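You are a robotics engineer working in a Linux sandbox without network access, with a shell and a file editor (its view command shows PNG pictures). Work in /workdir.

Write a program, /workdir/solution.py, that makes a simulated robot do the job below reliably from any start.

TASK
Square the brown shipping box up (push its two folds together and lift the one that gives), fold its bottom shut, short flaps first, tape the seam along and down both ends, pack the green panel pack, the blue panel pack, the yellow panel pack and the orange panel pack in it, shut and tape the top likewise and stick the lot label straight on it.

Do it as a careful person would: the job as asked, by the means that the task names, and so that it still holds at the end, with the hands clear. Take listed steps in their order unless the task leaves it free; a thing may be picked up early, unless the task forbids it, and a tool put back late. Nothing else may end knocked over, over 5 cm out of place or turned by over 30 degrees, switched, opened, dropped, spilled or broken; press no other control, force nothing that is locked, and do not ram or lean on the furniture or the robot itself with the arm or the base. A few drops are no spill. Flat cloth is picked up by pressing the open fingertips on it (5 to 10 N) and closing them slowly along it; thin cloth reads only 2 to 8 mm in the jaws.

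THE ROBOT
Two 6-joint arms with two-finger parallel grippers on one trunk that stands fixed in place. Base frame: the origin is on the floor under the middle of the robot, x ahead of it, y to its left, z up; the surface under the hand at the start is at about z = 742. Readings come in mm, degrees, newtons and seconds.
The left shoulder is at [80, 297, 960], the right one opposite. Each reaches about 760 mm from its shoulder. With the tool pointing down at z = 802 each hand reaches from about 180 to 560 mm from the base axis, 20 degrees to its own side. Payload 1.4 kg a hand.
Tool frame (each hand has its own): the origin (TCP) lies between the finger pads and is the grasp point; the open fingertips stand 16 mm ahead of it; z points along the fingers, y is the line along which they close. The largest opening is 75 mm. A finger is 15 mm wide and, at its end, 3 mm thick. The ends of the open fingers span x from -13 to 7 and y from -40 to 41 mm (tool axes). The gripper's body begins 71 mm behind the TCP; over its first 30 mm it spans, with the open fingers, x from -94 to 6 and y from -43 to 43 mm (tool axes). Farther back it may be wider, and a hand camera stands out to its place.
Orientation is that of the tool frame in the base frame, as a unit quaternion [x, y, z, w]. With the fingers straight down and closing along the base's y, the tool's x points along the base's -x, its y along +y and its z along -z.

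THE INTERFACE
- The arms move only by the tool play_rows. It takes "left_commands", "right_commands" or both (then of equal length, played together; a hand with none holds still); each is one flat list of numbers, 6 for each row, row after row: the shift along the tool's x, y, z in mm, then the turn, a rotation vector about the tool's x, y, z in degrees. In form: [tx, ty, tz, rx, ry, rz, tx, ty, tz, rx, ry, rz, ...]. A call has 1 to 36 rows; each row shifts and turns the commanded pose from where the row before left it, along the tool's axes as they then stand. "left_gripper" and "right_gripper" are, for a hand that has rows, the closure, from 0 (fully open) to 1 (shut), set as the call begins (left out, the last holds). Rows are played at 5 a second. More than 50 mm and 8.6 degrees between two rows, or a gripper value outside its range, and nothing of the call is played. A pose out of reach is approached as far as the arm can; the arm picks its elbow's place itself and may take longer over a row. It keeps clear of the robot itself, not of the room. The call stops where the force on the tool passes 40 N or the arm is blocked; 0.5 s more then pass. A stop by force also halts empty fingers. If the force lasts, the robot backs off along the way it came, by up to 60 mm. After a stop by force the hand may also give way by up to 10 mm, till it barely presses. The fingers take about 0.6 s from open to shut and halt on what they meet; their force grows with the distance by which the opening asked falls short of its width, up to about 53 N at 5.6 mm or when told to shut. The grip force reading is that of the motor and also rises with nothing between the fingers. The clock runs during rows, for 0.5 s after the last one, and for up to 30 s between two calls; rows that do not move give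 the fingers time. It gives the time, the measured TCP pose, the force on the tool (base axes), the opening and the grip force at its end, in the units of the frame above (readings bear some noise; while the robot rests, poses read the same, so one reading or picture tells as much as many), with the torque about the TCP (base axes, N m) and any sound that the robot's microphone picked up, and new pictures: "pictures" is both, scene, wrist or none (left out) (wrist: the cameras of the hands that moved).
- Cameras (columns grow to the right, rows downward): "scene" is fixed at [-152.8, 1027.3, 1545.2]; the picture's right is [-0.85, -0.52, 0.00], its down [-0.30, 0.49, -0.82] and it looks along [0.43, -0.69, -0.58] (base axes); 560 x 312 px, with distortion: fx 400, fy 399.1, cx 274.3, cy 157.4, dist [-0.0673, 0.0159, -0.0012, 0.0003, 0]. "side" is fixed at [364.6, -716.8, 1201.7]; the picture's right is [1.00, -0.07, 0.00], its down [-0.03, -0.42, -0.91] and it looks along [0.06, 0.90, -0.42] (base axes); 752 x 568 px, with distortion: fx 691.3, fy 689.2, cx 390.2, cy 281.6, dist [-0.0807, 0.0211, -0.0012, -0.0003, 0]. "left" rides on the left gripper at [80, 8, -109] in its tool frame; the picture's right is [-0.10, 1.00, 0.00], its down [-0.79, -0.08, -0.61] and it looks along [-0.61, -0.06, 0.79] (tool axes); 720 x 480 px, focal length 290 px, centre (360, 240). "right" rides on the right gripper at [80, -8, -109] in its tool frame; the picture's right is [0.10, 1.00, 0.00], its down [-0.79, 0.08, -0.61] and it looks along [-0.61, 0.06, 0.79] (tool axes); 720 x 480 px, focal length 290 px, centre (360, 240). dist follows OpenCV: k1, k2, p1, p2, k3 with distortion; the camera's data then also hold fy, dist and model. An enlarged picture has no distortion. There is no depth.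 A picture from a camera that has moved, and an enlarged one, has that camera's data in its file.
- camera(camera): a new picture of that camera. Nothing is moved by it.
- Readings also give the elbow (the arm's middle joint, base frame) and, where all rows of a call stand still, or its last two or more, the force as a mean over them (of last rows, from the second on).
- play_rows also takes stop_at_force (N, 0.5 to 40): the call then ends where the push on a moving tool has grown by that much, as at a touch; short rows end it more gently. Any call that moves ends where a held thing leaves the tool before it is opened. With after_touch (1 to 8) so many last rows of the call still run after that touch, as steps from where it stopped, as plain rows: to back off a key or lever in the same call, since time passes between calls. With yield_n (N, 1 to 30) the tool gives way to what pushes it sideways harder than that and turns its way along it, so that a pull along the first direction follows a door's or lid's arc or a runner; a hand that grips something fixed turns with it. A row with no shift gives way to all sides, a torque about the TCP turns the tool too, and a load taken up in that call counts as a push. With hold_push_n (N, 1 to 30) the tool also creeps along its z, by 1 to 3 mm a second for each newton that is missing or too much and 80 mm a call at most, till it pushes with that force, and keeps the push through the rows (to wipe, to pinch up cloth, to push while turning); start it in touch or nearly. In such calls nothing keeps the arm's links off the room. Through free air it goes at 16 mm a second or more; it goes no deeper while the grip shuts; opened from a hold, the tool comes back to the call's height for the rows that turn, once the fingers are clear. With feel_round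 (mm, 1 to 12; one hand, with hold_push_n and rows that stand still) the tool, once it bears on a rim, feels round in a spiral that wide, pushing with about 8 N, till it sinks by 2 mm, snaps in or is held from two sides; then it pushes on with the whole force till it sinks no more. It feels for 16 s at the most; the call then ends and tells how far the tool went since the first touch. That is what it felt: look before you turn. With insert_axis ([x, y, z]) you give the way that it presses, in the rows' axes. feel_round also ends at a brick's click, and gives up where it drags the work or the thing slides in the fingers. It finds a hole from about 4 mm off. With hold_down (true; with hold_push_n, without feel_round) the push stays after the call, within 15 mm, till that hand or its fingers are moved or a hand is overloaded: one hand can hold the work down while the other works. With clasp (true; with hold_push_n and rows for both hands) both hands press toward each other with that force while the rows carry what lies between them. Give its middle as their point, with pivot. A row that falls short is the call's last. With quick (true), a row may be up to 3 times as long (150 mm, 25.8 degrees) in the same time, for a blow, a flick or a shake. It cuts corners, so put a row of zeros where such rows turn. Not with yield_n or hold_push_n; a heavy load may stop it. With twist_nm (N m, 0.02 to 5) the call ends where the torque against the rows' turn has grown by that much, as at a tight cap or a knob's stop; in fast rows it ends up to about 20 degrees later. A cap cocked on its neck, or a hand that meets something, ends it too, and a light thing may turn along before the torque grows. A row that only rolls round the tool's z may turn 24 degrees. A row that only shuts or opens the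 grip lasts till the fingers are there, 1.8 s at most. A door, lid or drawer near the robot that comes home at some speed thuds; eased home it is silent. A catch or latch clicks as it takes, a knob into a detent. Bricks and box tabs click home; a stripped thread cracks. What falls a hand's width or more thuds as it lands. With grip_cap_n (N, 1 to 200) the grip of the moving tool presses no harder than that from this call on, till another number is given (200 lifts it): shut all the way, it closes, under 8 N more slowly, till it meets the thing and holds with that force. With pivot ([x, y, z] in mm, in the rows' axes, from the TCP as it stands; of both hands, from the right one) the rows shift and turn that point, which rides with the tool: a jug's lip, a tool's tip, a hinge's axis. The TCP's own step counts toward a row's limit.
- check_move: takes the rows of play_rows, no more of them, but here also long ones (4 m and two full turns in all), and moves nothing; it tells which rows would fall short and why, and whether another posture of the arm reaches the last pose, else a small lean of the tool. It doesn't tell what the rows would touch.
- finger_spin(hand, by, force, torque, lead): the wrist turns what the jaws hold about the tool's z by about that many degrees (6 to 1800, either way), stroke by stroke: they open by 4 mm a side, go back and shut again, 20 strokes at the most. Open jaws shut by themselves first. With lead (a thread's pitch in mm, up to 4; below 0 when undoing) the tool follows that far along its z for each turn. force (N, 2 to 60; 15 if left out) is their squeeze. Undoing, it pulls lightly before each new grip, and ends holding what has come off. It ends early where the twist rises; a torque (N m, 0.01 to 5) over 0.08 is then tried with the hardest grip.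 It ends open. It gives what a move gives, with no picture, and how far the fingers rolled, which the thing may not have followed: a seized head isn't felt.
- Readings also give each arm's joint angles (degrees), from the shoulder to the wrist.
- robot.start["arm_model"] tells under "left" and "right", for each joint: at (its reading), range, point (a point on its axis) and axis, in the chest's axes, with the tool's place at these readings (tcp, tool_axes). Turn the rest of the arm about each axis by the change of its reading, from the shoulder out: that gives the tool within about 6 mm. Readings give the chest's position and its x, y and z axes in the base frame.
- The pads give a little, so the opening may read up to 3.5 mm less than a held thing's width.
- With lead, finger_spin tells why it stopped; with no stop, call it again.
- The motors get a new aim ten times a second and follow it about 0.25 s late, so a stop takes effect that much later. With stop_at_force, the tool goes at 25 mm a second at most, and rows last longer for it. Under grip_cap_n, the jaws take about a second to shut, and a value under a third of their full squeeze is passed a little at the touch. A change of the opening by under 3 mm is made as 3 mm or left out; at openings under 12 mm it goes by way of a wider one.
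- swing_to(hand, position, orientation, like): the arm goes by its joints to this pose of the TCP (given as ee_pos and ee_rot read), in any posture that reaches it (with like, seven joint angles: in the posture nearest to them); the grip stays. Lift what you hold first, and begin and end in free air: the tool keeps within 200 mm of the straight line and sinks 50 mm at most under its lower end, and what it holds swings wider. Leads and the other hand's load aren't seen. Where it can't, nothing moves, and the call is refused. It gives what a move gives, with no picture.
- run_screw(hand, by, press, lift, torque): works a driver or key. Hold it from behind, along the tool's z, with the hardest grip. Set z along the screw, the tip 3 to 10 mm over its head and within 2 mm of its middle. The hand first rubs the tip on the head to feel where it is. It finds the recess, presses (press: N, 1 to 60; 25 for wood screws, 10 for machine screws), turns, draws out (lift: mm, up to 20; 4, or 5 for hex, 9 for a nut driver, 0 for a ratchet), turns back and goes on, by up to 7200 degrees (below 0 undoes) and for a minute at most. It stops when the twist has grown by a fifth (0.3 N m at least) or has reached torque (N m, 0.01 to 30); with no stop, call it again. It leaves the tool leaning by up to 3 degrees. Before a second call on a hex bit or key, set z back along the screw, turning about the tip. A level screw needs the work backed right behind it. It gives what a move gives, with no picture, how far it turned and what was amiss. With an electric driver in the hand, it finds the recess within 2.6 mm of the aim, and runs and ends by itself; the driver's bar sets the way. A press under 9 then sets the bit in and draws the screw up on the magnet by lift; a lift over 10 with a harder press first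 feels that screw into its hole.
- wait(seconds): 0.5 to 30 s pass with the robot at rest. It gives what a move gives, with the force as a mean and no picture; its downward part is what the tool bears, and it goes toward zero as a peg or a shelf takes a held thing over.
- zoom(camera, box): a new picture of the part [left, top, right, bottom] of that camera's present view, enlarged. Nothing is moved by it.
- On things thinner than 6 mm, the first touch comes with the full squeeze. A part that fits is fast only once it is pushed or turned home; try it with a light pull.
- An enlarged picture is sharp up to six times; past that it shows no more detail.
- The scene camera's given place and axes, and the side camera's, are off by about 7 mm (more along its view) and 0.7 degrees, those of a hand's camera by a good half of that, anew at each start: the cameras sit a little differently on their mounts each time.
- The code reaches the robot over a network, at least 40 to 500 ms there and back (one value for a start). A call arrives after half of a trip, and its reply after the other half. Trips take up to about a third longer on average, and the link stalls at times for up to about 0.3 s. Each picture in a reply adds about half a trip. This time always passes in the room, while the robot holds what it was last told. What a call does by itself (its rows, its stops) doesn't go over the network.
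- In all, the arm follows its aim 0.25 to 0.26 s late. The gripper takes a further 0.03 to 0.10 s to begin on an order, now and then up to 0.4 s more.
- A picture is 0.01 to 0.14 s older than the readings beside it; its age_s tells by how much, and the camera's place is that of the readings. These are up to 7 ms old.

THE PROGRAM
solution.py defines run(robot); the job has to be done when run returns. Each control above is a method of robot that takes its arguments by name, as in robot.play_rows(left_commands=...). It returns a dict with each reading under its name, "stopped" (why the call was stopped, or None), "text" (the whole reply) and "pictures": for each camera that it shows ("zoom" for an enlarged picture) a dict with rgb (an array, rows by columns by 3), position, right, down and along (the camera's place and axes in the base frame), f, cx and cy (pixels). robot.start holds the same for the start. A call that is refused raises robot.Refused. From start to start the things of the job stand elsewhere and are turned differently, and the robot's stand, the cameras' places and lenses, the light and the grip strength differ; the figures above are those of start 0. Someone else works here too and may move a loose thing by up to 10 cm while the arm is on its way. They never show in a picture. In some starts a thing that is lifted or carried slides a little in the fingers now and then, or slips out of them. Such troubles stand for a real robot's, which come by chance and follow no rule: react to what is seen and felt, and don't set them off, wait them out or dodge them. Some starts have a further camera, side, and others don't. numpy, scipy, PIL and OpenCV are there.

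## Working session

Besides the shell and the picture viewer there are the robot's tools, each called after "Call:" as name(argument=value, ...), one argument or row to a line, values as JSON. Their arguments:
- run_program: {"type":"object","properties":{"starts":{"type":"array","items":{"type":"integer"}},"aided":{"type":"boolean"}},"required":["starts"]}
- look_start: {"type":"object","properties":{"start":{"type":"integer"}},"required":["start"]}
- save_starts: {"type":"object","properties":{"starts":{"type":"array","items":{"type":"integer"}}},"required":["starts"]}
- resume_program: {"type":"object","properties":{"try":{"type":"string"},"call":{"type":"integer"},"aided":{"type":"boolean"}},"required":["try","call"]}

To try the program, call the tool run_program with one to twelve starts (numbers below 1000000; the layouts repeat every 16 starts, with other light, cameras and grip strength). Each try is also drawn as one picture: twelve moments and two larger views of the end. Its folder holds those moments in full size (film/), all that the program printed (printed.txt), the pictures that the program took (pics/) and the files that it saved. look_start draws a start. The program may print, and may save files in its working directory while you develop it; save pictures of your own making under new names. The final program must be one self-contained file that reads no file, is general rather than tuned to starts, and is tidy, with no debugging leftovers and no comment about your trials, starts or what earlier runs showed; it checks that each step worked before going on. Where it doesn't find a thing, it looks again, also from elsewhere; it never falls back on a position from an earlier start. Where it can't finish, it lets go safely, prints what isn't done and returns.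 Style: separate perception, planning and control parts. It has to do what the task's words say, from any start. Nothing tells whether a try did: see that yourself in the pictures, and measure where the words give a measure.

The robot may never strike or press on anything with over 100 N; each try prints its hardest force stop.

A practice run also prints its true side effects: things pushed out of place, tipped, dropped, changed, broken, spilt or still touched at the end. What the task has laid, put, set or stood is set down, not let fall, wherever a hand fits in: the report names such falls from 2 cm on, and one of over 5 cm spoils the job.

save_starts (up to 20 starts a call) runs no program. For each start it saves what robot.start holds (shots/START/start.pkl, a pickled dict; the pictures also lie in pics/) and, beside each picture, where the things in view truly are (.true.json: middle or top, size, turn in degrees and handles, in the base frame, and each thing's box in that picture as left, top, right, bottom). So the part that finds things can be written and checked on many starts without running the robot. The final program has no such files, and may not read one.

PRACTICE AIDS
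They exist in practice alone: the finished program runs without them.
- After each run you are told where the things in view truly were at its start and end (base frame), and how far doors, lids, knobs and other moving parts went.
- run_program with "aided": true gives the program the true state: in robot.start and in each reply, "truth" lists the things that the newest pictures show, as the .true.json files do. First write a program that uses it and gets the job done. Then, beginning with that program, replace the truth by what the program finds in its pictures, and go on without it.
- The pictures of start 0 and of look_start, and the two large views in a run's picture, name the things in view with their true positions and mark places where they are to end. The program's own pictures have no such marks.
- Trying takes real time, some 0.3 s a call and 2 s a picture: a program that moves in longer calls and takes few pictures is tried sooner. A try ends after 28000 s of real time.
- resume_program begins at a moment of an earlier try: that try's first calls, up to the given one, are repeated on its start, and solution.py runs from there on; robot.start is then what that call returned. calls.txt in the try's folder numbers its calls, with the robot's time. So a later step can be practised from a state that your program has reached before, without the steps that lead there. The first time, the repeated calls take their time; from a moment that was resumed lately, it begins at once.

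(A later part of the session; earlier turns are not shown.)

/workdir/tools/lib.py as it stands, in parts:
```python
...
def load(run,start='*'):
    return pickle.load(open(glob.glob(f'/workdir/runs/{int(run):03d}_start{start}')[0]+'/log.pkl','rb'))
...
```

```bash
cd /workdir && cat src/80_worker.py src/90_job.py
```

```text
# ======================================================================================
# Control: looking, picking up and setting down
# ======================================================================================

ATTEMPTS = 3


def moved_much(before, after, distance=10, angle=6):
    return (before.gap(after) > vec(distance, angle)).any()


class Worker:
    """The robot's basic skills."""

    def __init__(self, robot):
        self.rig, self.scene = Rig(robot), Scene()
        self.plan = Planner(self.rig.arms, self.scene)

    def persist(self, action, *arguments):
        """Does something, backing off and starting anew after each setback."""
        for attempt in range(ATTEMPTS, 0, -1):
            try:
                return action(*arguments)
            except Setback as setback:
                if attempt == 1:
                    raise
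                print('Trying again: %s.' % setback)
                self.back_off()

    def back_off(self):
        """Takes the hands off whatever they touch, and forgets what has slipped out of them."""
        rig = self.rig
        for hand in HANDS:
            if rig.loads[hand] and rig.loads[hand].thing.weight and rig.opening(hand) < 12:
                rig.loads[hand] = None
        paths = {}
        for hand in HANDS:
            tool = rig.tool(hand)
            ways = [tool.moved(EZ * up - tool.R[:, 2] * back) for up, back in ((15, 35), (35, 10), (0, 35), (0, 15), (0, 0))]
            motions = [Motion(hand, [way], rig.opening(hand), rig.loads[hand]) for way in ways]
            paths[hand] = [tool] + self.plan.choose(motions, self.plan.space(spheres=rig.spheres(OTHER[hand])))[0].steps
        rig.follow(paths, step=10)

    def go(self, hand, goal, opening=None, *without):
        """Takes a hand to a pose; the other hand first makes way if it has to."""
        rig, other = self.rig, OTHER[hand]
        there = self.plan.swept([Motion(hand, [goal], WIDEST, rig.loads[hand])])
        pressing = rig.last[other] and rig.last[other].push.any()
        if not pressing and not rig.loads[other] and apart(there, rig.spheres(other)) < 5:
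            rig.travel(other, self.rest_pose(other), self.scene.blocks())
        rig.travel(hand, goal, self.scene.blocks(*without), opening)

    def rest_pose(self, hand):
        return self.rig.arms[hand].forward(vec(*SURVEY_POSTURES[0]))

    def perform(self, motions, step=10):
        """Brings both hands to the box and leads them through their motions together."""
        for motion in motions:
            self.go(motion.hand, motion.steps[0], motion.opening)
        self.rig.follow({motion.hand: motion.steps[1:] for motion in motions}, step=step)

    # ---- looking

    def look_around(self, aside=0):
        """Views of the whole table from both hands."""
        rig, views = self.rig, []
        for posture in np.array(SURVEY_POSTURES, float) - (aside, 0, 0, 0, 0, aside):
            for hand in HANDS:
                pose = rig.arms[hand].forward(posture)
                space = self.plan.space(spheres=rig.spheres(OTHER[hand]))
                if not rig.loads[hand] and self.plan.rate(Motion(hand, [pose], WIDEST), space=space) > -30 \
                        and space.clearance(rig.body(hand, WIDEST), posture) > 10:
                    rig.travel(hand, rig.arms[hand].pose_at(posture), self.scene.blocks(), WIDEST)
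                    views += rig.look(hand)
        return views

    def note(self, name, views):
        """Updates a thing's place from these views; gives the thing if they show it."""
        found = recognise(self.scene[name], views) if views else None
        if not found:
            return None
        thing, sighting = found
        thing.joints = sighting.joints
        return self.scene.put(thing, at_height(sighting.pose, thing.z))

    def find(self, name, views=()):
        """Finds a thing in these views, or else by looking around from several places."""
        thing = self.note(name, views) or self.note(name, self.look_around()) or self.note(name, self.look_around(25))
        if not thing:
            raise Failure('the %s is not to be seen' % name)
        return thing

    def watch_box(self, bearings=(-60, 60)):
        """Views of the box from each free hand."""
        middle = self.scene['box'].blocks()[0].pose.p
        hands = [hand for hand in HANDS if not self.rig.loads[hand]]
        for hand in hands:
            space = self.plan.space(spheres=self.rig.spheres(OTHER[hand]))
            self.go(hand, self.plan.viewpoint(hand, middle, bearings[HANDS.index(hand)], space), WIDEST)
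        return self.rig.look(*hands)

    def see_box(self, form=None, pose=None):
        """Looks at the box, which is expected to have this form and pose."""
        self.scene.put(form or self.scene['box'], pose or self.scene['box'].pose)
        return self.find('box', self.watch_box())

    # ---- picking up and setting down

    def take(self, hand, name, choose_grip, opening, force):
        """Grips a thing where a last look from above finds it, and lifts it."""
        rig = self.rig
        thing = self.scene[name] if self.scene[name].pose else self.find(name)
        for _ in range(ATTEMPTS + 1):
            grip, expected = choose_grip(thing), thing.pose
            above = [(expected @ grip).moved(EZ * height) for height in (HOVER, 55)]
            above = self.plan.choose([Motion(hand, [pose]) for pose in above], None)[0].steps[0].pose
            self.go(hand, above, opening)
            thing = self.find(name, rig.look(hand))
            if not moved_much(expected, thing.pose) and not moved_much(above, rig.target(hand)):
                break
        else:
            raise Setback('the %s does not stay put' % name)
        tool = thing.pose @ grip
        rig.move(hand, tool.moved(EZ * 40), tool, step=12)
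        rig.settle(hand)
        rig.grip(hand, 0, 5, grip_cap_n=force)
        if abs(rig.opening(hand) - thing.bulk[0][0][1] + 1) > 6 or rig.tool(hand).gap(tool)[0] > 10:
            rig.grip(hand, opening, grip_cap_n=200)
            rig.move(hand, above)
            raise Setback('the grip on the %s missed' % name)
        rig.loads[hand], thing.pose, thing.origin = Load(thing, grip), None, thing.origin or thing.pose
        rig.move(hand, tool.moved(EZ * 55), step=9)

    def check_load(self, hand):
        """Sees how the held thing lies between the fingers."""
        rig, load = self.rig, self.rig.loads[hand]
        view, = rig.look(hand)
        sighting = fit_shape(load.thing.shape, [view], view.tool @ load.grip.inv(), IN_FINGERS)
        if sighting.sound():
            rig.loads[hand] = Load(load.thing, sighting.pose.inv() @ view.tool)
        return rig.loads[hand]

    def release(self, hand, opening):
        self.rig.last[hand], self.rig.loads[hand] = Step(self.rig.target(hand)), None
        self.rig.shift(hand, 0 * EZ)
        self.rig.grip(hand, opening, grip_cap_n=200)

    def set_down(self, hand, place, opening):
        """Sets the held thing down on the table, and sees that it lies there."""
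        rig, thing = self.rig, self.rig.loads[hand].thing
        self.go(hand, (place @ rig.loads[hand].grip).moved(EZ * 55))
        tool = place @ self.check_load(hand).grip
        rig.move(hand, tool.moved(EZ * 40), tool.moved(EZ * 8), step=10)
        rig.move(hand, tool.moved(-EZ), step=4)
        self.release(hand, opening)
        self.scene.put(thing, place)
        rig.move(hand, tool.moved(EZ * 55), step=15)
        return self.find(thing.name, rig.look(hand))


# ======================================================================================
# Control: the job
# ======================================================================================


class Job(Worker):
    """The steps of the job; each one looks before it acts and checks what it has done."""

    def __init__(self, robot):
        super().__init__(robot)
        self.spot = self.room = None
        self.packed = []

    def steps(self):
        return [('look the table over', self.survey), ('square the box up', self.square), ('stand it bottom up', self.stand_up),
                ('fold the bottom shut', self.fold_bottom), ('tape the bottom', self.tape), ('turn the box upright', self.flip),
                *[('pack the %s panel pack' % colour, partial(self.pack, colour)) for colour in PACK_COLOURS],
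                ('fold the top shut', self.fold_top), ('tape the top', self.tape), ('put the tape gun back', self.return_gun),
                ('stick the lot label on', self.label)]

    # ---- getting ready

    def calibrate(self):
        """Measures both arms' errors by viewing the still scene from many postures; gives the scene's points."""
        rig, postures = self.rig, np.array(CALIBRATION_POSTURES, float)
        for hand in sorted(HANDS, key=lambda hand: -SIDE[hand] * rig.tool(hand).p[1]):
            rig.arms[hand].errors[:] = 0
            rig.travel(hand, rig.arms[hand].forward(postures[0]), self.scene.blocks(), WIDEST)
        views = []
        for posture in postures:
            rig.sweep({hand: [posture] for hand in HANDS})
            views += rig.look(*HANDS)
        points, sound = calibrate_arms(rig.arms, views)
        if not sound:
            raise Setback('the arms could not be calibrated')
        return points

    def survey(self):
        self.scene.fixed = FURNITURE + [find_card(self.calibrate()), NOT_YET_SEEN[1]]
        views = self.look_around()
        for name in self.scene:
            self.find(name, views)
        error = height_error(self.scene, views)
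        for arm in self.rig.arms.values():
            arm.errors[8] -= error
        for view in views:
            view.place()
        for name in self.scene:
            self.note(name, views)
        self.scene.fixed, self.scene.table = self.scene.fixed[:-1], find_table(views)
        self.spot, self.room = self.plan.work_spot()

    def hand_for(self, colour):
        thing = self.scene[colour] if self.scene[colour].pose else self.find(colour)
        return 'left' if thing.pose.p[1] > 0 else 'right'

    def take_pack(self, hand, colour, tilts):
        self.take(hand, colour, lambda thing: need(*self.plan.pack_grip(thing, hand, tilts), 'grip the %s pack' % colour, -10),
                  PACK_OPENING, 12)

    def move_pack(self, colour, room):
        """Sets a pack down out of the way, where it is easy to pick up."""
        hand = next((hand for hand in HANDS if self.rig.loads[hand]), None) or self.hand_for(colour)
        origin = self.scene[colour].pose
        if not self.rig.loads[hand]:
            self.take_pack(hand, colour, (0, 12, 25, 40))
        load = self.rig.loads[hand]
        grips = [load.grip, Pose(load.grip.p, axes(-EZ, load.grip.R[:, 0] * EX))]
        origin = origin or self.rig.tool(hand) @ load.grip.inv()
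        self.set_down(hand, self.plan.parking(load.thing, origin, hand, grips, PACK_OPENING, room, range(0, 360, 45)), PACK_OPENING)

    def make_room(self, room):
        for name in self.plan.in_the_way(room):
            self.persist(self.turn_gun if name == 'tape gun' else partial(self.move_pack, name), np.vstack([room, self.room]))

    # ---- squaring the box up

    def square(self):
        box = self.see_box(sleeve(self.scene['box'].joints[0], 40))
        if box.joints[0] > 70:
            return
        for may_drag in (True, True, False):
            goal, shift, room = self.plan.squaring_plan(box.pose, self.spot, may_drag and box.joints[0] < 10)
            self.make_room(room)
            if goal is box.pose:
                break
            self.perform([Motion(hand, dragging_path(box.pose, goal, hand)) for hand in HANDS], 7)
            box = self.see_box(pose=goal)
        self.open_sleeve(box.pose, shift, max(box.joints[0] - 10, 0))
        if self.see_box(sleeve(90, 40), box.pose @ Pose(EX * shift)).joints[0] < 70:
            raise Setback('the box has not opened')

    def open_sleeve(self, flat, shift, start):
        """Pushes the two folds together, lifts the right one and bends the corners past square, so that they stay square."""
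        rig, strokes, floor = self.rig, squaring_strokes(flat, shift, start), {}
        for hand in HANDS:
            self.go(hand, strokes['ready'][hand][0], 0)
        for hand in HANDS:
            rig.shift(hand, -EZ * 40, step=5, stop_at_force=4)
            floor[hand] = np.clip((rig.tool(hand) @ FINGERTIP)[2] - MAT_Z, -4, 3)
        for name, step in (('raise', 7), ('shift', 8), ('pass', 8), ('leave', 14), ('bend', 10), ('ease', 8)):
            rig.follow({hand: [at.pose.moved(EZ * floor[hand]) for at in path] for hand, path in strokes[name].items()},
                       step=step, rest=4 * (name == 'bend'))

    def stand_up(self):
        tube = self.scene['box']
        motions, score = self.plan.both(self.plan.roll, tube.pose, self.spot, 'tape gun', *PACK_COLOURS)
        if score < 3:
            goal = facing_robot(tube.pose.p[0], np.clip(tube.pose.p[1], self.spot.p[1] - 20, self.spot.p[1] + 20))
            self.move_box(self.plan.align, goal, 'turn the sleeve')
            self.see_box(pose=goal)
        self.move_box(self.plan.roll, self.spot, 'stand the box up')
        self.see_box(standing_box(UPTURNED_RIM), at_height(self.spot, UPTURNED_RIM))

    def move_box(self, way, goal, what):
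        motions = need(*self.plan.both(way, self.scene['box'].pose, goal, 'tape gun', *PACK_COLOURS), what, -6)
        self.make_room(np.vstack([self.plan.swept(motions), self.room]))
        self.perform(motions)

    def turn_box(self, yaw, tolerance):
        """Turns the standing box on the spot with a fingertip at each of two opposite corners."""
        for _ in range(ATTEMPTS):
            box = self.scene['box'].pose
            if abs(wrap(yaw - box.yaw)) < tolerance:
                return
            across = level((yaw + box.yaw) / 2 + 90)
            goal = flat_pose(box.p + across * np.clip((self.spot.p - box.p) @ across, -15, 15), yaw)
            motions, score = self.plan.both(self.plan.spin, box, goal)
            if score < 8:
                motions, score = max((motions, score), self.plan.both(self.plan.spin, box, flat_pose(box.p, yaw), ends=True),
                                     key=lambda plan: plan[1])
            self.perform(need(motions, score, 'turn the box'))
            self.see_box(pose=goal)

    def flip(self):
        self.turn_box(facing_robot(*self.scene['box'].pose.p[:2]).yaw, 4)
        self.move_box(self.plan.flip, self.spot, 'turn the box over')
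        self.see_box(standing_box(UPRIGHT_RIM), at_height(self.spot, UPRIGHT_RIM))

    # ---- folding flaps

    def crease(self, box, hands, start, top):
        """Bends short flaps far down into the box, so that they spring back to about level."""
        rig = self.rig
        rig.follow({hand: [short_flap(box, hand, a, force=np.clip((a - start) / 5, 0, 4.5) if start < 90 else 4.5)
                           for a in [*range(start, top, 10), top]] for hand in hands}, step=10, rest=3)
        rig.follow({hand: [short_flap(box, hand, a) for a in range(top - 10, 55, -10)]
                    + [short_flap(box, hand, 55, 60), short_flap(box, hand, 10, 100)] for hand in hands}, step=14)

    def fold_long(self, box, hands, force, radius=58, aside=0):
        """Folds long flaps down; tells whether they got past the short ones."""
        rig = self.rig
        at = partial(long_flap, box, radius=radius, aside=aside)
        for hand in hands:
            self.go(hand, at(hand, -18), 0)
        rig.follow({hand: [at(hand, a, force=np.clip(a / 2, 0, force)) for a in range(-5, 41, 5)] for hand in hands}, step=8, rest=2)
        if min(rig.overshoot(hand) for hand in hands) < -12:
            rig.follow({hand: [at(hand, -18)] for hand in hands}, step=12)
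            return False
        rig.follow({hand: [at(hand, a, force=force) for a in range(50, 91, 10)] for hand in hands}, step=8, rest=2)
        return True

    def let_flaps_go(self, box, aside=0):
        self.rig.follow({hand: [long_flap(box, hand, a, 58, max(0, a - 48) / 7, aside) for a in range(90, 29, -10)]
                         + [long_flap(box, hand, 30, 95, 0, 70)] for hand in HANDS}, step=10)
        if self.see_box(standing_box(box.p[2], 70, 48)).joints[3:].min() < 25:
            raise Setback('a long flap has not stayed folded')

    def fold_bottom(self):
        start = -10
        for top in (164, 170, 176):
            box = self.scene['box'].pose
            for hand in HANDS:
                self.go(hand, short_flap(box, hand, -30, 55), 0)
            self.crease(box, HANDS, start, top)
            box, start = self.see_box(standing_box(UPTURNED_RIM, 85, 0)).pose, 60
            if self.fold_long(box, HANDS, 7):
                return self.let_flaps_go(box)
            self.see_box()
        raise Failure('the short flaps keep blocking the long ones')

    def fold_top(self):
        """The packs leave room to crease the right short flap only; the left one is held down till a long flap covers it."""
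        rig, box = self.rig, self.see_box().pose
        at = {'left': partial(short_flap, box, 'left', aside=28), 'right': partial(short_flap, box, 'right')}
        for hand in HANDS:
            self.go(hand, at[hand](-30, 55), 0)
        rig.follow({hand: [at[hand](a, force=np.clip(a / 5, 0, 4.5)) for a in range(-10, 91, 10)] for hand in HANDS}, step=10)
        rig.move('left', at['left'](96, 40, 5, 19), at['left'](96, 40, 14, 19), step=8)
        self.crease(box, ['right'], 100, 164)
        rig.move('left', at['left'](96, 40, 0, 25), at['left'](96, 60, 0, 30), at['left'](96, 60, 19, 30), step=8)
        if not self.fold_long(box, ['right'], 8.5, 58, 12):
            raise Setback('the near flap is blocked')
        rig.move('right', long_flap(box, 'right', 90, 28, 8, 12), long_flap(box, 'right', 90, 28, 19, 12), step=8)
        rig.move('left', at['left'](90, 60, 0, 30), at['left'](60, 80, 0, 30), at['left'](10, 110), step=12)
        if not self.fold_long(box, ['left'], 7.5, 55, 12):
            raise Setback('the far flap is blocked')
        self.let_flaps_go(box, 12)

    # ---- packing

    def pack(self, colour):
        rig = self.rig
        hand = next((hand for hand in HANDS if rig.loads[hand]), None) or self.hand_for(colour)
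        if not rig.loads[hand]:
            if self.plan.pack_grip(self.scene[colour], hand, (0,))[1] < 0:
                self.move_pack(colour, self.room)
            self.take_pack(hand, colour, (0,))
        box = self.see_box().pose
        x, y, layer = PACK_SLOTS[len(self.packed)]
        slot = x, y, MAT_Z + 2 * BOARD + layer * self.packed[-2].bulk[0][0][2] if layer else MAT_Z + 2 * BOARD

        def way_in():
            load = self.check_load(hand)
            motions = (Motion(hand, packing_path(box, hand, load, slot, tilt), 46, load) for tilt in (15, 22, 30, 38))
            return need(*self.plan.choose(motions, None), 'reach into the box').steps
        self.go(hand, way_in()[0])
        entry, between, low, standing = way_in()
        rig.move(hand, entry, between, step=12)
        rig.settle(hand)
        rig.move(hand, low, step=9)
        rig.move(hand, standing, step=4)
        thing = rig.loads[hand].thing
        if rig.tool(hand).p[2] - standing.pose.p[2] > 15:
            rig.move(hand, between, entry, step=12)
            raise Setback('the %s pack does not go down' % colour)
        self.release(hand, rig.opening(hand) + 9)
        rig.move(hand, between, entry, step=15)
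        self.packed.append(self.scene.pop(thing.name))
        rig.look(hand)

    # ---- taping

    def gun_parking(self, near, room):
        return self.plan.parking(self.scene['tape gun'], near, 'right', [CARRY_GRIP, WORK_GRIP], GUN_OPENING, room, (76, 90, 104, -76, -90, -104))

    def turn_gun(self, room):
        """Lays the gun out of the way, turned so that the wrist can take it in its working grip."""
        if not self.rig.loads['right']:
            self.take('right', 'tape gun', lambda gun: CARRY_GRIP, GUN_OPENING, 200)
        self.set_down('right', self.gun_parking(self.rig.tool('right') @ CARRY_GRIP.inv(), room), GUN_OPENING)

    def tape(self):
        rig, gun = self.rig, self.scene['tape gun']
        self.turn_box(TAPING_YAW, 7)
        if self.plan.gripping(gun, (gun if gun.pose else self.find('tape gun')).pose, 'right', WORK_GRIP, GUN_OPENING) < 5:
            self.persist(self.turn_gun, self.room)
        rest = gun.pose
        self.take('right', 'tape gun', lambda gun: WORK_GRIP, GUN_OPENING, 200)
        rig.shift('right', EZ * 90, step=15)
        box = self.see_box().pose
        self.lay_tape(box)
        self.set_down('right', rest, GUN_OPENING)
        self.find('box', self.watch_box((box.yaw - 10, box.yaw + 140)))

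    def lay_tape(self, box):
        """Rolls tape up the right end, along the seam and down the left end, while the left hand holds the flaps and the box."""
        rig = self.rig
        steady = need(*self.plan.steadying(box, rig.loads['right']), 'hold the box for taping').steps
        self.go('left', seam_hold(box, 80), WIDEST)
        rig.move('left', seam_hold(box, 45), seam_hold(box, 30, 11), seam_hold(box, 0, 11), step=8, rest=2)
        rig.grip('left', 30)
        self.scene.put(standing_box(box.p[2], 90, 90, 10), box)
        self.go('right', taping_strokes(box, rig.loads['right'].grip)['ready'][0])
        strokes = taping_strokes(box, self.check_load('right').grip)
        self.roll_on(strokes['up'])
        self.roll_on(strokes['over'])
        rig.move('left', seam_hold(box), seam_hold(box, 30), step=12)
        self.go('left', steady[0], 0)
        rig.move('left', *steady[1:], step=8)
        rig.move('right', *strokes['along'], step=8)
        self.roll_on(strokes['down'] + strokes['cut'])
        rig.move('left', *steady[1::-1], step=12)
        rig.travel('left', self.rest_pose('left'), self.scene.blocks())
        rig.move('right', *strokes['off'], step=14)

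    def roll_on(self, stroke):
        """Presses the roller on where the stroke begins to press, and shifts the rest to where the surface is felt to be."""
        rig = self.rig
        pressed = next(k for k, step in enumerate(stroke) if step.push.any()) + 2
        rig.move('right', *stroke[:pressed], step=8)
        felt = unit(stroke[pressed].push) * np.clip(rig.overshoot('right'), -5, 15)
        rig.move('right', *[Step(step.pose.moved(felt), step.push, step.at) for step in stroke[pressed:]], step=8)

    def return_gun(self):
        gun = self.scene['tape gun']
        if gun.pose and not moved_much(gun.origin or gun.pose, gun.pose, 15, 8):
            return
        if not self.rig.loads['right']:
            self.take('right', 'tape gun', lambda gun: CARRY_GRIP, GUN_OPENING, 200)
        if moved_much(gun.origin, self.set_down('right', gun.origin, GUN_OPENING).pose, 25, 12):
            raise Setback('the tape gun does not lie where it lay')

    # ---- labelling

    def label(self):
        rig, box = self.rig, self.see_box().pose
        label = self.scene['lot label']
        bearing = heading(outward('left', label.pose.p))
        self.go('left', self.plan.viewpoint('left', label.pose.p, bearing, self.plan.space(), 230, 62), WIDEST)
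        label = self.find('lot label', rig.look('left'))
        grip, place = self.plan.labelling(label, box)
        self.peel_label(label, grip)
        self.stick_label(grip, place)
        self.see_box()

    def peel_label(self, label, grip):
        rig, pinch = self.rig, label.pose @ grip
        self.go('left', pinch @ Pose(-EZ * 40), 22)
        rig.settle('left')
        rig.move('left', pinch, step=8)
        rig.settle('left')
        rig.grip('left', 0)
        rig.move('left', *[pinch.moved(label.pose.R @ way) for way in ((0, -15, 10), (0, -25, 35))], step=5)
        rig.shift('left', EZ * 35, step=10)
        rig.loads['left'] = Load(label, grip)

    def stick_label(self, grip, place):
        rig, laid = self.rig, place @ grip
        self.go('left', laid.moved(EZ * 60))
        rig.move('left', laid.moved(EZ * 36), step=8)
        rig.settle('left')
        rig.look('right')
        rig.move('left', laid.moved(EZ * 4), step=4)
        top, space = Space(self.scene['box'].blocks()), self.plan.space('box', spheres=rig.spheres('left'))

        def dab(R, x, y):
            return [touch(place @ (x, y, 0), -EZ, R, *press) for press in ((0, 20), (0, 0), (7, 0), (7, 0), (0, 0), (0, 12))]
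        R = need(*best(attitudes(-place.R[:, 1], (20, 35, 50)),
                       lambda R, floor: self.plan.rate(Motion('right', dab(R, 0, 25)[:3]), floor, space, [top] * 3)), 'press the label on')
        self.go('right', dab(R, 0, 25)[0], 0)
        rig.move('right', *dab(R, 0, 25)[1:4], step=8)
        rig.loads['left'] = None
        rig.grip('left', 8)
        back = -unit(laid.R[:, 2] * (1, 1, 0))
        rig.move('left', laid.moved(back * 15 + EZ * 4), step=4)
        rig.move('left', laid.moved(back * 45 + EZ * 4), laid.moved(back * 60 + EZ * 40), step=10)
        self.go('left', self.rest_pose('left'))
        rig.move('right', *dab(R, 0, 25)[4:], *[step for x, y in ((0, 0), (0, -30)) for step in dab(R, x, y)], step=8)

    def finish(self):
        for hand in HANDS:
            self.go(hand, self.rest_pose(hand))


def run(robot):
    job = Job(robot)
    steps = job.steps()
    try:
        while steps:
            job.persist(steps[0][1])
            steps.pop(0)
    except (Failure, robot.Refused) as failure:
        print('Stopped because %s. Not done: %s.' % (failure, '; '.join(name for name, _ in steps)))
    job.finish()
```

```bash
cd /workdir && cat build.py tools/dry.py tools/lib.py tools/sub.py tools/layouts.py tools/last.sh tools/montage.py; ls runs | tail -12
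```

```text
#!/usr/bin/env python3
# build.py [RUNNO[_start]:CALL] files...   -> solution.py = src/* + dev/harness.py + files, with the state of that moment embedded
import sys,glob,pickle,os
a=sys.argv[1:]; head='RESUME=None\n'
if ':' in a[0]:
    run,call=a.pop(0).split(':'); run,_,st=run.partition('_'); d=glob.glob(f'/workdir/runs/{int(run):03d}_start{st or "*"}')[0]
    log=pickle.load(open(d+'/log.pkl','rb')); e=[x for x in log if x['n']==int(call)][0]
    head='import pickle\nRESUME=pickle.loads(%r)\n'%pickle.dumps({k:e.get(k) for k in('n','aim','errors','read','mem','truth','extra')})
    print('resume',os.path.basename(d),call,e['what'])
src=sorted(glob.glob('/workdir/src/*.py'))
open('/workdir/solution.py','w').write(head+''.join(open(f).read() for f in src+['/workdir/dev/harness.py']+a))
compile(open('/workdir/solution.py').read(),'solution.py','exec')
#!/usr/bin/env python3
# dry.py [start] : run solution.py against a kinematic mock (no physics)
import sys,pickle,os,numpy as np
sys.path.insert(0,'/workdir/tools'); from layouts import full
from scipy.spatial.transform import Rotation
N={}; exec(compile(open('/workdir/solution.py').read(),'solution.py','exec'),N)
st=int(sys.argv[1]) if len(sys.argv)>1 else 116
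class Mock:
    class Refused(Exception): pass
    def __init__(s):
        s.start=pickle.load(open(f'/workdir/shots/{st}/start.pkl','rb')); R=N.get('RESUME')
        s.pics=s.start['pictures']; s.r=dict(R['read'] if R else s.start); s.t=s.r['time']
        if not R: s.start['truth']=list(full(st).values())
        s.arms={h:N['Arm'](h) for h in N['HANDS']}
        s.p={h:N['Pose'](*R['aim'][h]) if R else N['Pose'](s.r[h+'_ee_pos'],Rotation.from_quat(s.r[h+'_ee_rot']).as_matrix()) for h in N['HANDS']}
    def out(s):
        for h,p in s.p.items():
            q=s.arms[h].inverse(p)[0]
            s.r.update({h+'_ee_pos':list(p.p),h+'_ee_rot':list(Rotation.from_matrix(p.R).as_quat()),h+'_joint angles':list(np.insert(q,2,0))})
        s.r.update(time=round(s.t,1),stopped=None,text='',pictures=dict(s.pics,zoom=s.pics['scene'],side=s.pics['scene'])); s.r.pop('truth',None); return dict(s.r)
    def play_rows(s,**k):
        for h in s.p:
            rows=np.array(k.get(h+'_commands',[])).reshape(-1,6)
            if len(rows): n=len(rows)
            for r in rows:
                m=3 if k.get('quick') else 1
                assert np.linalg.norm(r[:3])<=50*m and np.linalg.norm(r[3:])<=8.6*m,('row too long',r)
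                s.p[h]=s.p[h]@N['Pose'](r[:3],N['from_rotvec'](r[3:]))
            if h+'_gripper' in k: s.r[h+'_width']=75*(1-k[h+'_gripper'])
        s.t+=.2*n+.7; return s.out()
    def swing_to(s,hand,position,orientation,like=None):
        s.p[hand]=N['Pose'](position,Rotation.from_quat(orientation).as_matrix()); return s.out()
    def __getattr__(s,n): return lambda **k: s.out()
N['calibrate_arms']=lambda arms,views:(np.zeros((0,3)),True)
os.makedirs('/tmp/dry',exist_ok=True); os.chdir('/tmp/dry'); m=Mock(); N['run'](m); print('dry time',round(m.t))
# offline helpers: exec the src modules, load logs, build Views
import glob,pickle,sys,os,json,time
for _f in sorted(glob.glob('/workdir/src/*.py')): exec(compile(open(_f).read(),_f,'exec'))
np.set_printoptions(precision=1, suppress=True, linewidth=200)
from PIL import Image
def load(run,start='*'):
    return pickle.load(open(glob.glob(f'/workdir/runs/{int(run):03d}_start{start}')[0]+'/log.pkl','rb'))
def arms_of(errors):
    arms={h:Arm(h) for h in HANDS}
    for h in HANDS: arms[h].errors=np.array(errors[h],float)
    return arms
def views_of(log,arms=None):
    """{call: View} for hand pictures and their zooms"""
    arms=arms or arms_of(log[-1]['errors']); out={}; last=None
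    for k,e in enumerate(log):
        if 'left_joint angles' in e: last=e
        elif last is None: last=e['read']
        for c,p in (e.get('pictures') or {}).items():
            h=c if c in HANDS else None
            if c=='zoom':
                h=[h for h in HANDS if np.linalg.norm(np.array(p['position'])-last[h+'_ee_pos'])<150]; h=h[0] if h else None
            if h: out[(e.get('n',k),c)]=View(p,arms[h],np.array(last[h+'_joint angles'])[[0,1,3,4,5,6]],last[h+'_width'])
    for a in arms.values():
        g=[v.rgb[400:450,200:500].mean((0,1)) for (n,c),v in out.items() if v.arm is a and c!='zoom']
        if g: a.grey=np.mean(g,0)
    return out
def ortho(view,frame,xr,yr,res=.5):
    xs=np.arange(*xr,res); ys=np.arange(yr[1],yr[0],-res); X,Y=np.meshgrid(xs,ys)
    px,d=view.project(frame@np.stack([X,Y,0*X],-1)); px[d<5]=-10
    return cv2.remap(view.rgb,px.astype(np.float32),None,cv2.INTER_LINEAR)
def grid(img,xr,yr,res=.5,step=20):
    img=img.copy()
    for x in range(int(np.ceil(xr[0]/step))*step,int(xr[1]),step):
        c=int((x-xr[0])/res); img[::3,c]=(0,255,255); cv2.putText(img,str(x),(c+1,10),0,.33,(255,255,0))
    for y in range(int(np.ceil(yr[0]/step))*step,int(yr[1]),step):
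        r=int((yr[1]-y)/res)-1; img[r,::3]=(0,255,255); cv2.putText(img,str(y),(0,r-1),0,.33,(255,255,0))
    return img
def sheet(imgs,cols,out='/workdir/view/m.png',w=None):
    if w: imgs=[cv2.resize(i,(w,int(i.shape[0]*w/i.shape[1])),interpolation=cv2.INTER_AREA) for i in imgs]
    imgs=[np.dstack([i]*3) if i.ndim==2 else i for i in imgs]
    H=max(i.shape[0] for i in imgs); W=max(i.shape[1] for i in imgs); rows=-(-len(imgs)//cols)
    M=np.zeros((H*rows,W*cols,3),np.uint8)
    for k,i in enumerate(imgs): M[H*(k//cols):H*(k//cols)+i.shape[0],W*(k%cols):W*(k%cols)+i.shape[1]]=i
    Image.fromarray(M).save(out)
def triangulate(pairs):
    A=np.zeros((3,3)); b=np.zeros(3)
    for v,px in pairs:
        d=v.rays(px); P=np.eye(3)-np.outer(d,d); A+=P; b+=P@v.pose.p
    p=np.linalg.solve(A,b); return p,[round(float(np.linalg.norm(v.project(p)[0]-px)),1) for v,px in pairs]
def draw(view,shape,s,img=None,col=(255,0,255)):
    img=view.rgb.copy() if img is None else img
    for parts in shape.layers(*s.joints).values():
        for p in parts:
            px,d=view.project(s.pose@p)
            if d.min()>10: cv2.polylines(img,[cv2.convexHull(np.round(px*8).astype(np.int32))],True,col,1,cv2.LINE_AA,3)
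    return img
MC=dict(table=(0,70,40),grey=(110,110,110),green=(0,255,0),card=(200,160,110),red=(255,0,0),orange=(255,128,0),yellow=(255,255,0),blue=(0,80,255),white=(255,255,255))
def classes(v):
    im=np.zeros_like(v.rgb)
    for k,c in MC.items(): im[v.masks[k]>0]=c
    im[v.clear==0]//=3; return im
def sub(p,a,b):
    import glob
    p=glob.glob('/workdir/src/%s*'%p)[0] if '/' not in p else p; s=open(p).read(); assert s.count(a)==1,(p,s.count(a),a); open(p,'w').write(s.replace(a,b))
def swap(p,start,end,new):
    """replace from `start` up to (not including) `end`"""
    import glob
    p=glob.glob('/workdir/src/%s*'%p)[0] if '/' not in p else p; s=open(p).read(); assert s.count(start)==1,(p,s.count(start),start); a=s.index(start); b=s.index(end,a+1) if end else len(s); open(p,'w').write(s[:a]+new+s[b:])
import json,glob,math
def layout(s):
    T={}
    for f in glob.glob(f'/workdir/shots/{s}/pics/*.true.json'):
        d=json.load(open(f))
        for t in (d if isinstance(d,list) else d['things']): T[t['name'].replace('brown shipping ','')]=t
    return T
def full(s):
    T={}
    for k in [s%16]+[k for k in range(116,136) if k%16==s%16]: T.update(layout(k))
    if 'box' not in T:
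        w=T['box right wall']; vx,vy=-w['axis'][0],-w['axis'][1]; ux,uy=vy,-vx; c=w['centre']
        T['box']=dict(name='brown shipping box',centre=[c[0]-185*ux,c[1]-185*uy,744.],yaw=round(math.degrees(math.atan2(uy,ux))),tilt=0)
    return T
#!/bin/bash
# last.sh pattern cols width [first] [count] : montage of the newest run's pictures
d=${RUN:-$(ls -d /workdir/runs/*/ | tail -1)}
python3 /workdir/tools/montage.py /workdir/view/m.png $2 $3 $(ls $d/pics/*.png | grep -v '/000_' | grep -E "$1" | tail -n +${4:-1} | head -${5:-24})
import sys
from PIL import Image, ImageDraw
def montage(files,out,cols=2,w=None,labels=True):
    ims=[Image.open(f).convert('RGB') for f in files]
    if w: ims=[i.resize((w,int(i.height*w/i.width)),Image.LANCZOS) for i in ims]
    W=max(i.width for i in ims);H=max(i.height for i in ims)
    rows=(len(ims)+cols-1)//cols
    M=Image.new('RGB',(W*cols,H*rows))
    d=ImageDraw.Draw(M)
    for k,i in enumerate(ims):
        M.paste(i,(W*(k%cols),H*(k//cols)))
        if labels: d.text((W*(k%cols)+3,H*(k//cols)+3),files[k][-28:],fill=(255,255,0))
    M.save(out)
if __name__=='__main__':
    montage(sys.argv[4:],sys.argv[1],int(sys.argv[2]),int(sys.argv[3]) or None)
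056_start0
057_start0
058_start0
059_start0
060_start17
060_start18
060_start19
060_start20
060_start21
060_start22
060_start23
060_start24
```

```bash
cd /workdir && sed -n 1,110p dev/harness.py | cut -c1-220; ls -la runs/060_start17 runs/059_start0; df -h . | tail -1
```

```text
# ---------------------------------------------------------------- development harness
import pickle, time, traceback
np.set_printoptions(precision=1, suppress=True, linewidth=200)
KNOWN={0:{'left':[0.41,-0.23,-0.07,-4.66,1.24,-3.95,-18.8,-5.4,1.0,-1.3,-5.22,1.44,-0.39,0.32,0.19],
          'right':[0.46,-0.13,-0.35,3.17,1.71,-2.48,10.6,2.4,-3.6,3.74,-1.21,0.7,0.34,0.01,0]}}
class Spy:
    def __init__(s,robot):
        s.r=robot; s.start=robot.start; s.n=0; s.log=[]; s.truth={}; s.cams={}; s.mem={}; s.rig=None; s.pics=True
        if RESUME: s.n=RESUME['n']; s.truth=RESUME['truth']; s.mem=pickle.loads(RESUME['mem'])
        s.note(robot.start,'start',{})
    def note(s,r,what,kw):
        for t in r.get('truth') or []: s.truth[t['name'].replace('brown shipping ','')]=t
        s.cams.update(r.get('pictures') or {})
        e={k:v for k,v in r.items() if k!='truth'}; e.update(n=s.n,what=what,truth=dict(s.truth),args={k:v for k,v in kw.items() if 'commands' not in k})
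        if not s.pics: e.pop('pictures',None)
        s.log.append(e)
    def snap(s):
        if s.rig:
            g=s.rig; s.log[-1].update(aim={h:(p.p,p.R) for h,p in g.aim.items()},errors={h:a.errors.copy() for h,a in g.arms.items()},
                read={k:v for k,v in g.reading.items() if k not in('pictures','truth')},mem=pickle.dumps(s.mem),
                extra=({h:l and (l.pose.p,l.pose.R,l.push,l.at) for h,l in g.last.items()},{h:l and (l.weight,l.centre,l.spheres) for h,l in g.loads.items()}))
    def __getattr__(s,name):
        def f(**kw):
            s.snap(); r=getattr(s.r,name)(**kw); s.n+=1; s.note(r,name,kw)
            if r.get('stopped'): print('  STOP',s.n,r['stopped'][:110])
            m=re.search(r'[^.\n]*\b(sound|heard|click|thud|crack|rasp|tear)[^.\n]*',r.get('text',''),re.I)
            if m: print('  SOUND',s.n,m.group(0)[:120])
            return r
        return f
    def save(s): s.snap(); pickle.dump(s.log,open('log.pkl','wb'))
class Dev(Rig):
    def __init__(s,spy):
        if RESUME: spy.start=RESUME['read']
        Rig.__init__(s,spy); spy.rig=s; s.T=spy.truth; s.mem=spy.mem
        if RESUME:
            s.aim={h:Pose(*p) for h,p in RESUME['aim'].items()}
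            for h in HANDS: s.arms[h].errors=np.array(RESUME['errors'][h])
            if RESUME.get('extra'):
                s.last={h:l and Step(Pose(*l[:2]),*l[2:]) for h,l in RESUME['extra'][0].items()}; s.loads={h:l and Load(*l) for h,l in RESUME['extra'][1].items()}
    def known(s,k=0):
        for h in HANDS: s.arms[h].errors=np.array(KNOWN[k][h],float)
    def play(s,commands,grips=None,**o):
        for h,ps in commands.items():
            qs=[s.arms[h].inverse(p) for p in ps]
            ms=[min((q-JOINT_RANGE[:,0]).min(),(JOINT_RANGE[:,1]-q).min(),sp/2) for q,sp in qs]; k=int(np.argmin(ms))
            if ms[k]<0: print('  UNREACH',h,k,len(ps),ps[k].p,qs[k][0],round(ms[k],1))
            if ms[k]<-4 and type(s.robot.r).__name__!='Mock': raise Failure('unreachable')
        return Rig.play(s,commands,grips,**o)
    def jump(s,grips=None,**routes):
        return s.sweep({h:[s.angles_for(h,p)[0] for p in (r if isinstance(r,(list,tuple)) else [r])] for h,r in routes.items()},grips)
    def cam(s,c='side'): return s.robot.camera(camera=c)['pictures'][c]
    def zoom_at(s,c,p,half):
        if c in HANDS:
            v=s.look(c); (u,w),z=v.project(p); cam=s.robot.cams[c]
        else:
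            cam=s.robot.cams[c] if c in s.robot.cams else s.cam(c)
            d=np.asarray(p,float)-cam['position']; z=d@cam['along']; u,w=cam['cx']+cam['f']*(d@cam['right'])/z,cam['cy']+cam['f']*(d@cam['down'])/z
        r=cam['f']*half/z; H,W=cam['rgb'].shape[:2]; h=r*H/W
        return s.robot.zoom(camera=c,box=[int(x) for x in(max(0,u-r),max(0,w-h),min(W,u+r),min(H,w+h))])
    def show(s,tag='',hands=HANDS):
        o=f'[{s.robot.n}] t={s.reading["time"]} {tag}'
        for h in hands: o+=f' | {h[0]} {s.tool(h).p} lag{s.target(h).p-s.tool(h).p} F{s.force(h)} w{s.opening(h)}'
        print(o)
    def state(s,tag=''):
        short=lambda k:''.join(w[0].upper() if w in('top','bottom') else w[0] for w in k.split()[1:] if w!='flap')
        b=s.T['box']
        print(f'   [{s.robot.n}]',tag,' '.join(f"{short(k)}{t['now']:.0f}" for k,t in sorted(s.T.items(),key=lambda kt:short(kt[0])[::-1]) if 'now' in t and k.startswith('box')),b['centre'],b['yaw'],b['tilt'])
    def blocks(s,*skip):
        out=[Block(Pose((s.mem.get('card',640)+95,100,885),turn(EY,31)),(12,460,340))]
        for k,t in s.T.items():
            if k.startswith('box') or 'size' not in t or 'centre' not in t or any(w in k for w in skip): continue
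            out.append(Block(flat_pose(t['centre'],t['yaw']),t['size']))
        return out
    def flat(s):
        t=s.T['box']; return flat_pose((*t['centre'][:2],742),t['yaw'])
def tip(p,R,off=(0,0,16)): return Pose(np.asarray(p,float)-R@np.array(off,float),R)
def lean(toward,angle,x):
    """tool pointing down, its tip leaning toward `toward` by angle"""
    return axes(-EZ*cosd(angle)+unit(toward)*sind(angle),x)
def run(robot):
    spy=Spy(robot)
    try: main(Dev(spy))
    except Exception as e: print('EXC',repr(e),[f'{f.name}:{f.lineno}' for f in traceback.extract_tb(e.__traceback__)][-5:])
    finally: spy.save()
def clasp(h,C,f,pitch,al=30,half=110,sg=1):
    a=np.cross(EZ,f); n=-SIDE[h]*a; d=f*sind(pitch)+EZ*cosd(pitch)
    return tip(C-n*half,axes(n*cosd(al)+d*sind(al),sg*d),(-10 if sg>0 else 5,0,16))
def both(fn): return {h:fn(h) for h in HANDS}
def calibrate(g):
    unknown=[Block(Pose((615,0,885),turn(EY,31)),(12,1460,340)),Block(Pose((500,0,790)),(700,1400,100))]
    P=np.array(CALIBRATION_POSTURES,float); views=[]
    for h in sorted(HANDS,key=lambda h:-SIDE[h]*g.tool(h).p[1]): g.travel(h,g.arms[h].forward(P[0]),unknown,grip=0)
    for q in P:
        g.sweep({h:[q] for h in HANDS}); g.play({h:[g.aim[h]] for h in HANDS},pictures='wrist')
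        views+=[View(g.reading['pictures'][h],g.arms[h],g.angles(h),75) for h in HANDS]
    t=time.process_time(); pts,ok=calibrate_arms(g.arms,views)
    print('cal',ok,len(pts),round(time.process_time()-t,1))
    for h in HANDS: print(h,np.round(g.arms[h].errors,2).tolist())
    return pts
def gun_pose(t): return flat_pose(t['handles'][0],t['yaw'])
def gun_work(contact,travel,phi):
    """gun frame with the roller centre at `contact`, nose down and swung by phi toward the travel"""
    t=unit(travel); X=-EZ*cosd(phi)+t*sind(phi); Y=-t*cosd(phi)-EZ*sind(phi)
    R=np.column_stack([X,Y,np.cross(X,Y)]); return Pose(np.asarray(contact,float)-R@vec(231,-32,0),R)
def gunrep(g,tag,held):
    t=g.T.get('red tape gun',dict(centre=0,yaw=0,tilt=0)); G=g.tool('right')@held.inv()
    print(f'   [{g.robot.n}]',tag,'gun',t['centre'],t['yaw'],t['tilt'],t.get('handles'),'expected',G@(93,18,0),G.p,[k for k in g.T if 'tape' in k and 'gun' not in k])
def gun_load(held):
    sp=np.array([(x,0,0,18) for x in(-35,-5,25,55)]+[(131+30*cosd(a),26+30*sind(a),z,24) for a in range(0,360,60) for z in(-8,8)]+[(x,y,z,16) for x,y in((200,-10),(232,-28)) for z in(-16,0,16)],float)
    sp[:,:3]=held.inv()@sp[:,:3]
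runs/059_start0:
total 18256
drwxr-xr-x  2 agent agent     4096 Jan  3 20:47 .
drwxr-xr-x 70 agent agent     4096 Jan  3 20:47 ..
-rw-r--r--  1 agent agent     7805 Jan  1  1970 calls.txt
-rw-r--r--  1 agent agent   981546 Jan  1  1970 film.png
-rw-r--r--  1 agent agent 17615043 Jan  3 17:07 log.pkl
-rw-r--r--  1 agent agent     1347 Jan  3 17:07 printed.txt
-rw-r--r--  1 agent agent    72906 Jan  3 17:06 solution.py

runs/060_start17:
total 33836
drwxr-xr-x  2 agent agent     4096 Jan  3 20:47 .
drwxr-xr-x 70 agent agent     4096 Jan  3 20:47 ..
-rw-r--r--  1 agent agent      586 Jan  1  1970 calls.txt
-rw-r--r--  1 agent agent  1462470 Jan  1  1970 film.png
-rw-r--r--  1 agent agent 33106933 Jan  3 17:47 log.pkl
-rw-r--r--  1 agent agent      215 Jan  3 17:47 printed.txt
-rw-r--r--  1 agent agent    54813 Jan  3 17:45 solution.py
/dev/vda        252G  2.7G   79G   4% /
```

```bash
cd /workdir && python3 - <<'E'
import pickle
L=pickle.load(open('runs/059_start0/log.pkl','rb'))
e=L[-1]
print([k for k in e])
T={}
for e in L:
    t=e.get('truth')
    if t:
        for x in (t.values() if isinstance(t,dict) else t): T[x['name']]=x
for k,v in T.items(): print(v)
for e in L[::-1]:
    if 'text' in e: print(e['text']); break
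E
cat runs/059_start0/printed.txt | tail -12 | cut -c1-300; head -5 runs/059_start0/calls.txt; tail -3 runs/059_start0/calls.txt
```

```text
['stopped', 'text', '1.53 times; it has an f, cx and cy of its own', 'pictures', 'n', 'what', 'truth', 'args', 'aim', 'errors', 'read', 'mem', 'extra']
{'name': 'brown shipping box', 'centre': [459.0, 25.0, 794.0], 'size': [220.0, 101.0, 4.0], 'yaw': -54.0, 'tilt': 90, 'foot_top_z': [744.0, 845.0]}
{'name': 'green panel pack', 'centre': [428.0, 1.0, 769.0], 'size': [82.0, 46.0, 40.0], 'yaw': 90.0, 'tilt': 0, 'foot_top_z': [749.0, 789.0]}
{'name': 'brown shipping box inside', 'top': [394.0, 1.0, 750.0], 'size': [208.0, 138.0], 'yaw': -91.0}
{'name': 'blue panel pack', 'centre': [385.0, -52.0, 769.0], 'size': [82.0, 46.0, 40.0], 'yaw': -56.0, 'tilt': 0, 'foot_top_z': [749.0, 789.0]}
{'name': 'yellow panel pack', 'centre': [428.0, -16.0, 809.0], 'size': [82.0, 46.0, 40.0], 'yaw': 123.0, 'tilt': 0, 'foot_top_z': [789.0, 829.0]}
{'name': 'orange panel pack', 'centre': [380.0, -46.0, 809.0], 'size': [82.0, 46.0, 40.0], 'yaw': 123.0, 'tilt': 0, 'foot_top_z': [789.0, 829.0]}
{'name': 'lot label', 'centre': [436.0, 12.0, 848.0], 'size': [60.0, 90.0, 0.0], 'yaw': -144.0, 'tilt': 0, 'foot_top_z': [847.0, 848.0]}
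{'name': 'brown shipping box back bottom flap', 'centre': [356.0, 1.0, 744.0], 'handles': [[385.0, -35.0, 744.0]], 'moves': 'turns', 'axis': [-0.02, -1.0, 0.0], 'pivot': [317.0, 2.0, 744.0], 'now': 90.0, 'shut_open': [90.0, 0.0]}
{'name': 'brown shipping box right bottom flap', 'centre': [447.0, -103.0, 747.0], 'handles': [[450.0, -65.0, 747.0]], 'moves': 'turns', 'axis': [0.83, 0.55, 0.0], 'pivot': [468.0, -135.0, 748.0], 'now': 89.7, 'shut_open': [90.0, 0.0]}
{'name': 'brown shipping box back wall', 'centre': [335.0, -66.0, 794.0], 'moves': 'turns', 'axis': [0.0, 0.0, -1.0], 'pivot': [402.0, -153.0, 794.0], 'now': 90.2, 'shut_open': [90.0, 0.0]}
{'name': 'brown shipping box right wall', 'centre': [463.0, -110.0, 794.0], 'moves': 'turns', 'axis': [0.0, 0.0, -1.0], 'pivot': [523.0, -64.0, 794.0], 'now': 89.8, 'shut_open': [90.0, 0.0]}
{'name': 'brown shipping box front bottom flap', 'centre': [433.0, 0.0, 744.0], 'handles': [[404.0, 37.0, 744.0]], 'moves': 'turns', 'axis': [0.02, 1.0, 0.0], 'pivot': [471.0, 0.0, 744.0], 'now': 90.0, 'shut_open': [90.0, 0.0]}
{'name': 'brown shipping box left bottom flap', 'centre': [366.0, 20.0, 747.0], 'handles': [[362.0, -18.0, 747.0]], 'moves': 'turns', 'axis': [-0.83, -0.55, 0.0], 'pivot': [344.0, 52.0, 748.0], 'now': 89.7, 'shut_open': [90.0, 0.0]}
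{'name': 'brown shipping box left wall', 'centre': [331.0, 70.0, 794.0], 'moves': 'turns', 'axis': [0.0, 0.0, -1.0], 'pivot': [272.0, 24.0, 794.0], 'now': 89.8, 'shut_open': [90.0, 0.0]}
{'name': 'brown shipping box back top flap', 'centre': [366.0, -43.0, 845.0], 'handles': [[390.0, -25.0, 845.0]], 'moves': 'turns', 'axis': [-0.59, 0.81, 0.0], 'pivot': [335.0, -66.0, 845.0], 'now': 90.2, 'shut_open': [90.0, 0.0]}
{'name': 'label feeder', 'centre': [434.0, 429.0, 777.0], 'size': [120.0, 118.0, 75.0], 'yaw': -84.0, 'tilt': 0, 'foot_top_z': [740.0, 815.0]}
{'name': 'brown shipping box left top flap', 'centre': [354.0, 39.0, 841.0], 'handles': [[371.0, 15.0, 841.0]], 'moves': 'turns', 'axis': [0.81, 0.59, 0.0], 'pivot': [331.0, 70.0, 841.0], 'now': 89.9, 'shut_open': [90.0, 0.0]}
{'name': 'brown shipping box front top flap', 'centre': [428.0, 3.0, 845.0], 'handles': [[404.0, -15.0, 845.0]], 'moves': 'turns', 'axis': [0.59, -0.81, 0.0], 'pivot': [459.0, 25.0, 845.0], 'now': 90.3, 'shut_open': [90.0, 0.0]}
{'name': 'brown shipping box right top flap', 'centre': [441.0, -80.0, 841.0], 'handles': [[423.0, -56.0, 841.0]], 'moves': 'turns', 'axis': [-0.81, -0.59, 0.0], 'pivot': [463.0, -110.0, 841.0], 'now': 90.0, 'shut_open': [90.0, 0.0]}
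{'name': 'red tape gun', 'centre': [448.0, -335.0, 769.0], 'size': [307.0, 125.0, 58.0], 'yaw': 6.0, 'tilt': 0, 'foot_top_z': [740.0, 798.0], 'handles': [[357.0, -362.0, 769.0]]}
{'name': 'boxing leaflet', 'centre': [743.0, 81.0, 873.0], 'size': [420.0, 193.0, 265.0], 'yaw': -84.0, 'tilt': 0, 'foot_top_z': [740.0, 1005.0]}
1.53 times; it has an f, cx and cy of its own
    label [446.0, -13.0, 855.0] -147.0 13 [847.0, 862.0]
27.493940802254595 [ 0.3  0.5 -0.8]
[368] t=728.2 pressed | l [438.7  27.4 856.7] lag[ 1.9  2.  -3.2] F[-0.6  0.5  0.2] w0.3
    label [446.0, -12.0, 855.0] -147.0 12 [847.0, 863.0]
[372] t=730.3 open | l [439.5  26.6 857.9] lag[ 1.2  2.8 -4.4] F[0.9 0.8 0.2] w8.5
    label [447.0, -13.0, 855.0] -147.0 1 [847.0, 864.0]
[374] t=732.0 back15 | l [441.3  39.7 856.5] lag[ 2.2  4.5 -3. ] F[-1.9 -0.4  0.5] w8.5
    label [447.0, -12.0, 851.0] -147.0 1 [847.0, 855.0]
[376] t=734.7 back45 | l [449.5  84.4 885.9] lag[2.6 3.9 3.5] F[ 3.8 -0.1  0.7] w8.5
    label [447.0, -12.0, 849.0] -147.0 1 [847.0, 851.0]
[379] t=742.2 wiped | l [303.1 298.7 949.4] lag[-3.1  1.3  0.7] F[ 0.5 -0.8  0.3] w8.5
    label [436.0, 12.0, 848.0] -144.0 0 [847.0, 848.0]
1 2.1 s play_rows
2 3.5 s play_rows
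3 5.9 s play_rows
4 8.0 s play_rows
5 10.0 s play_rows
379 742.4 s zoom
380 742.6 s camera
381 742.8 s zoom
```

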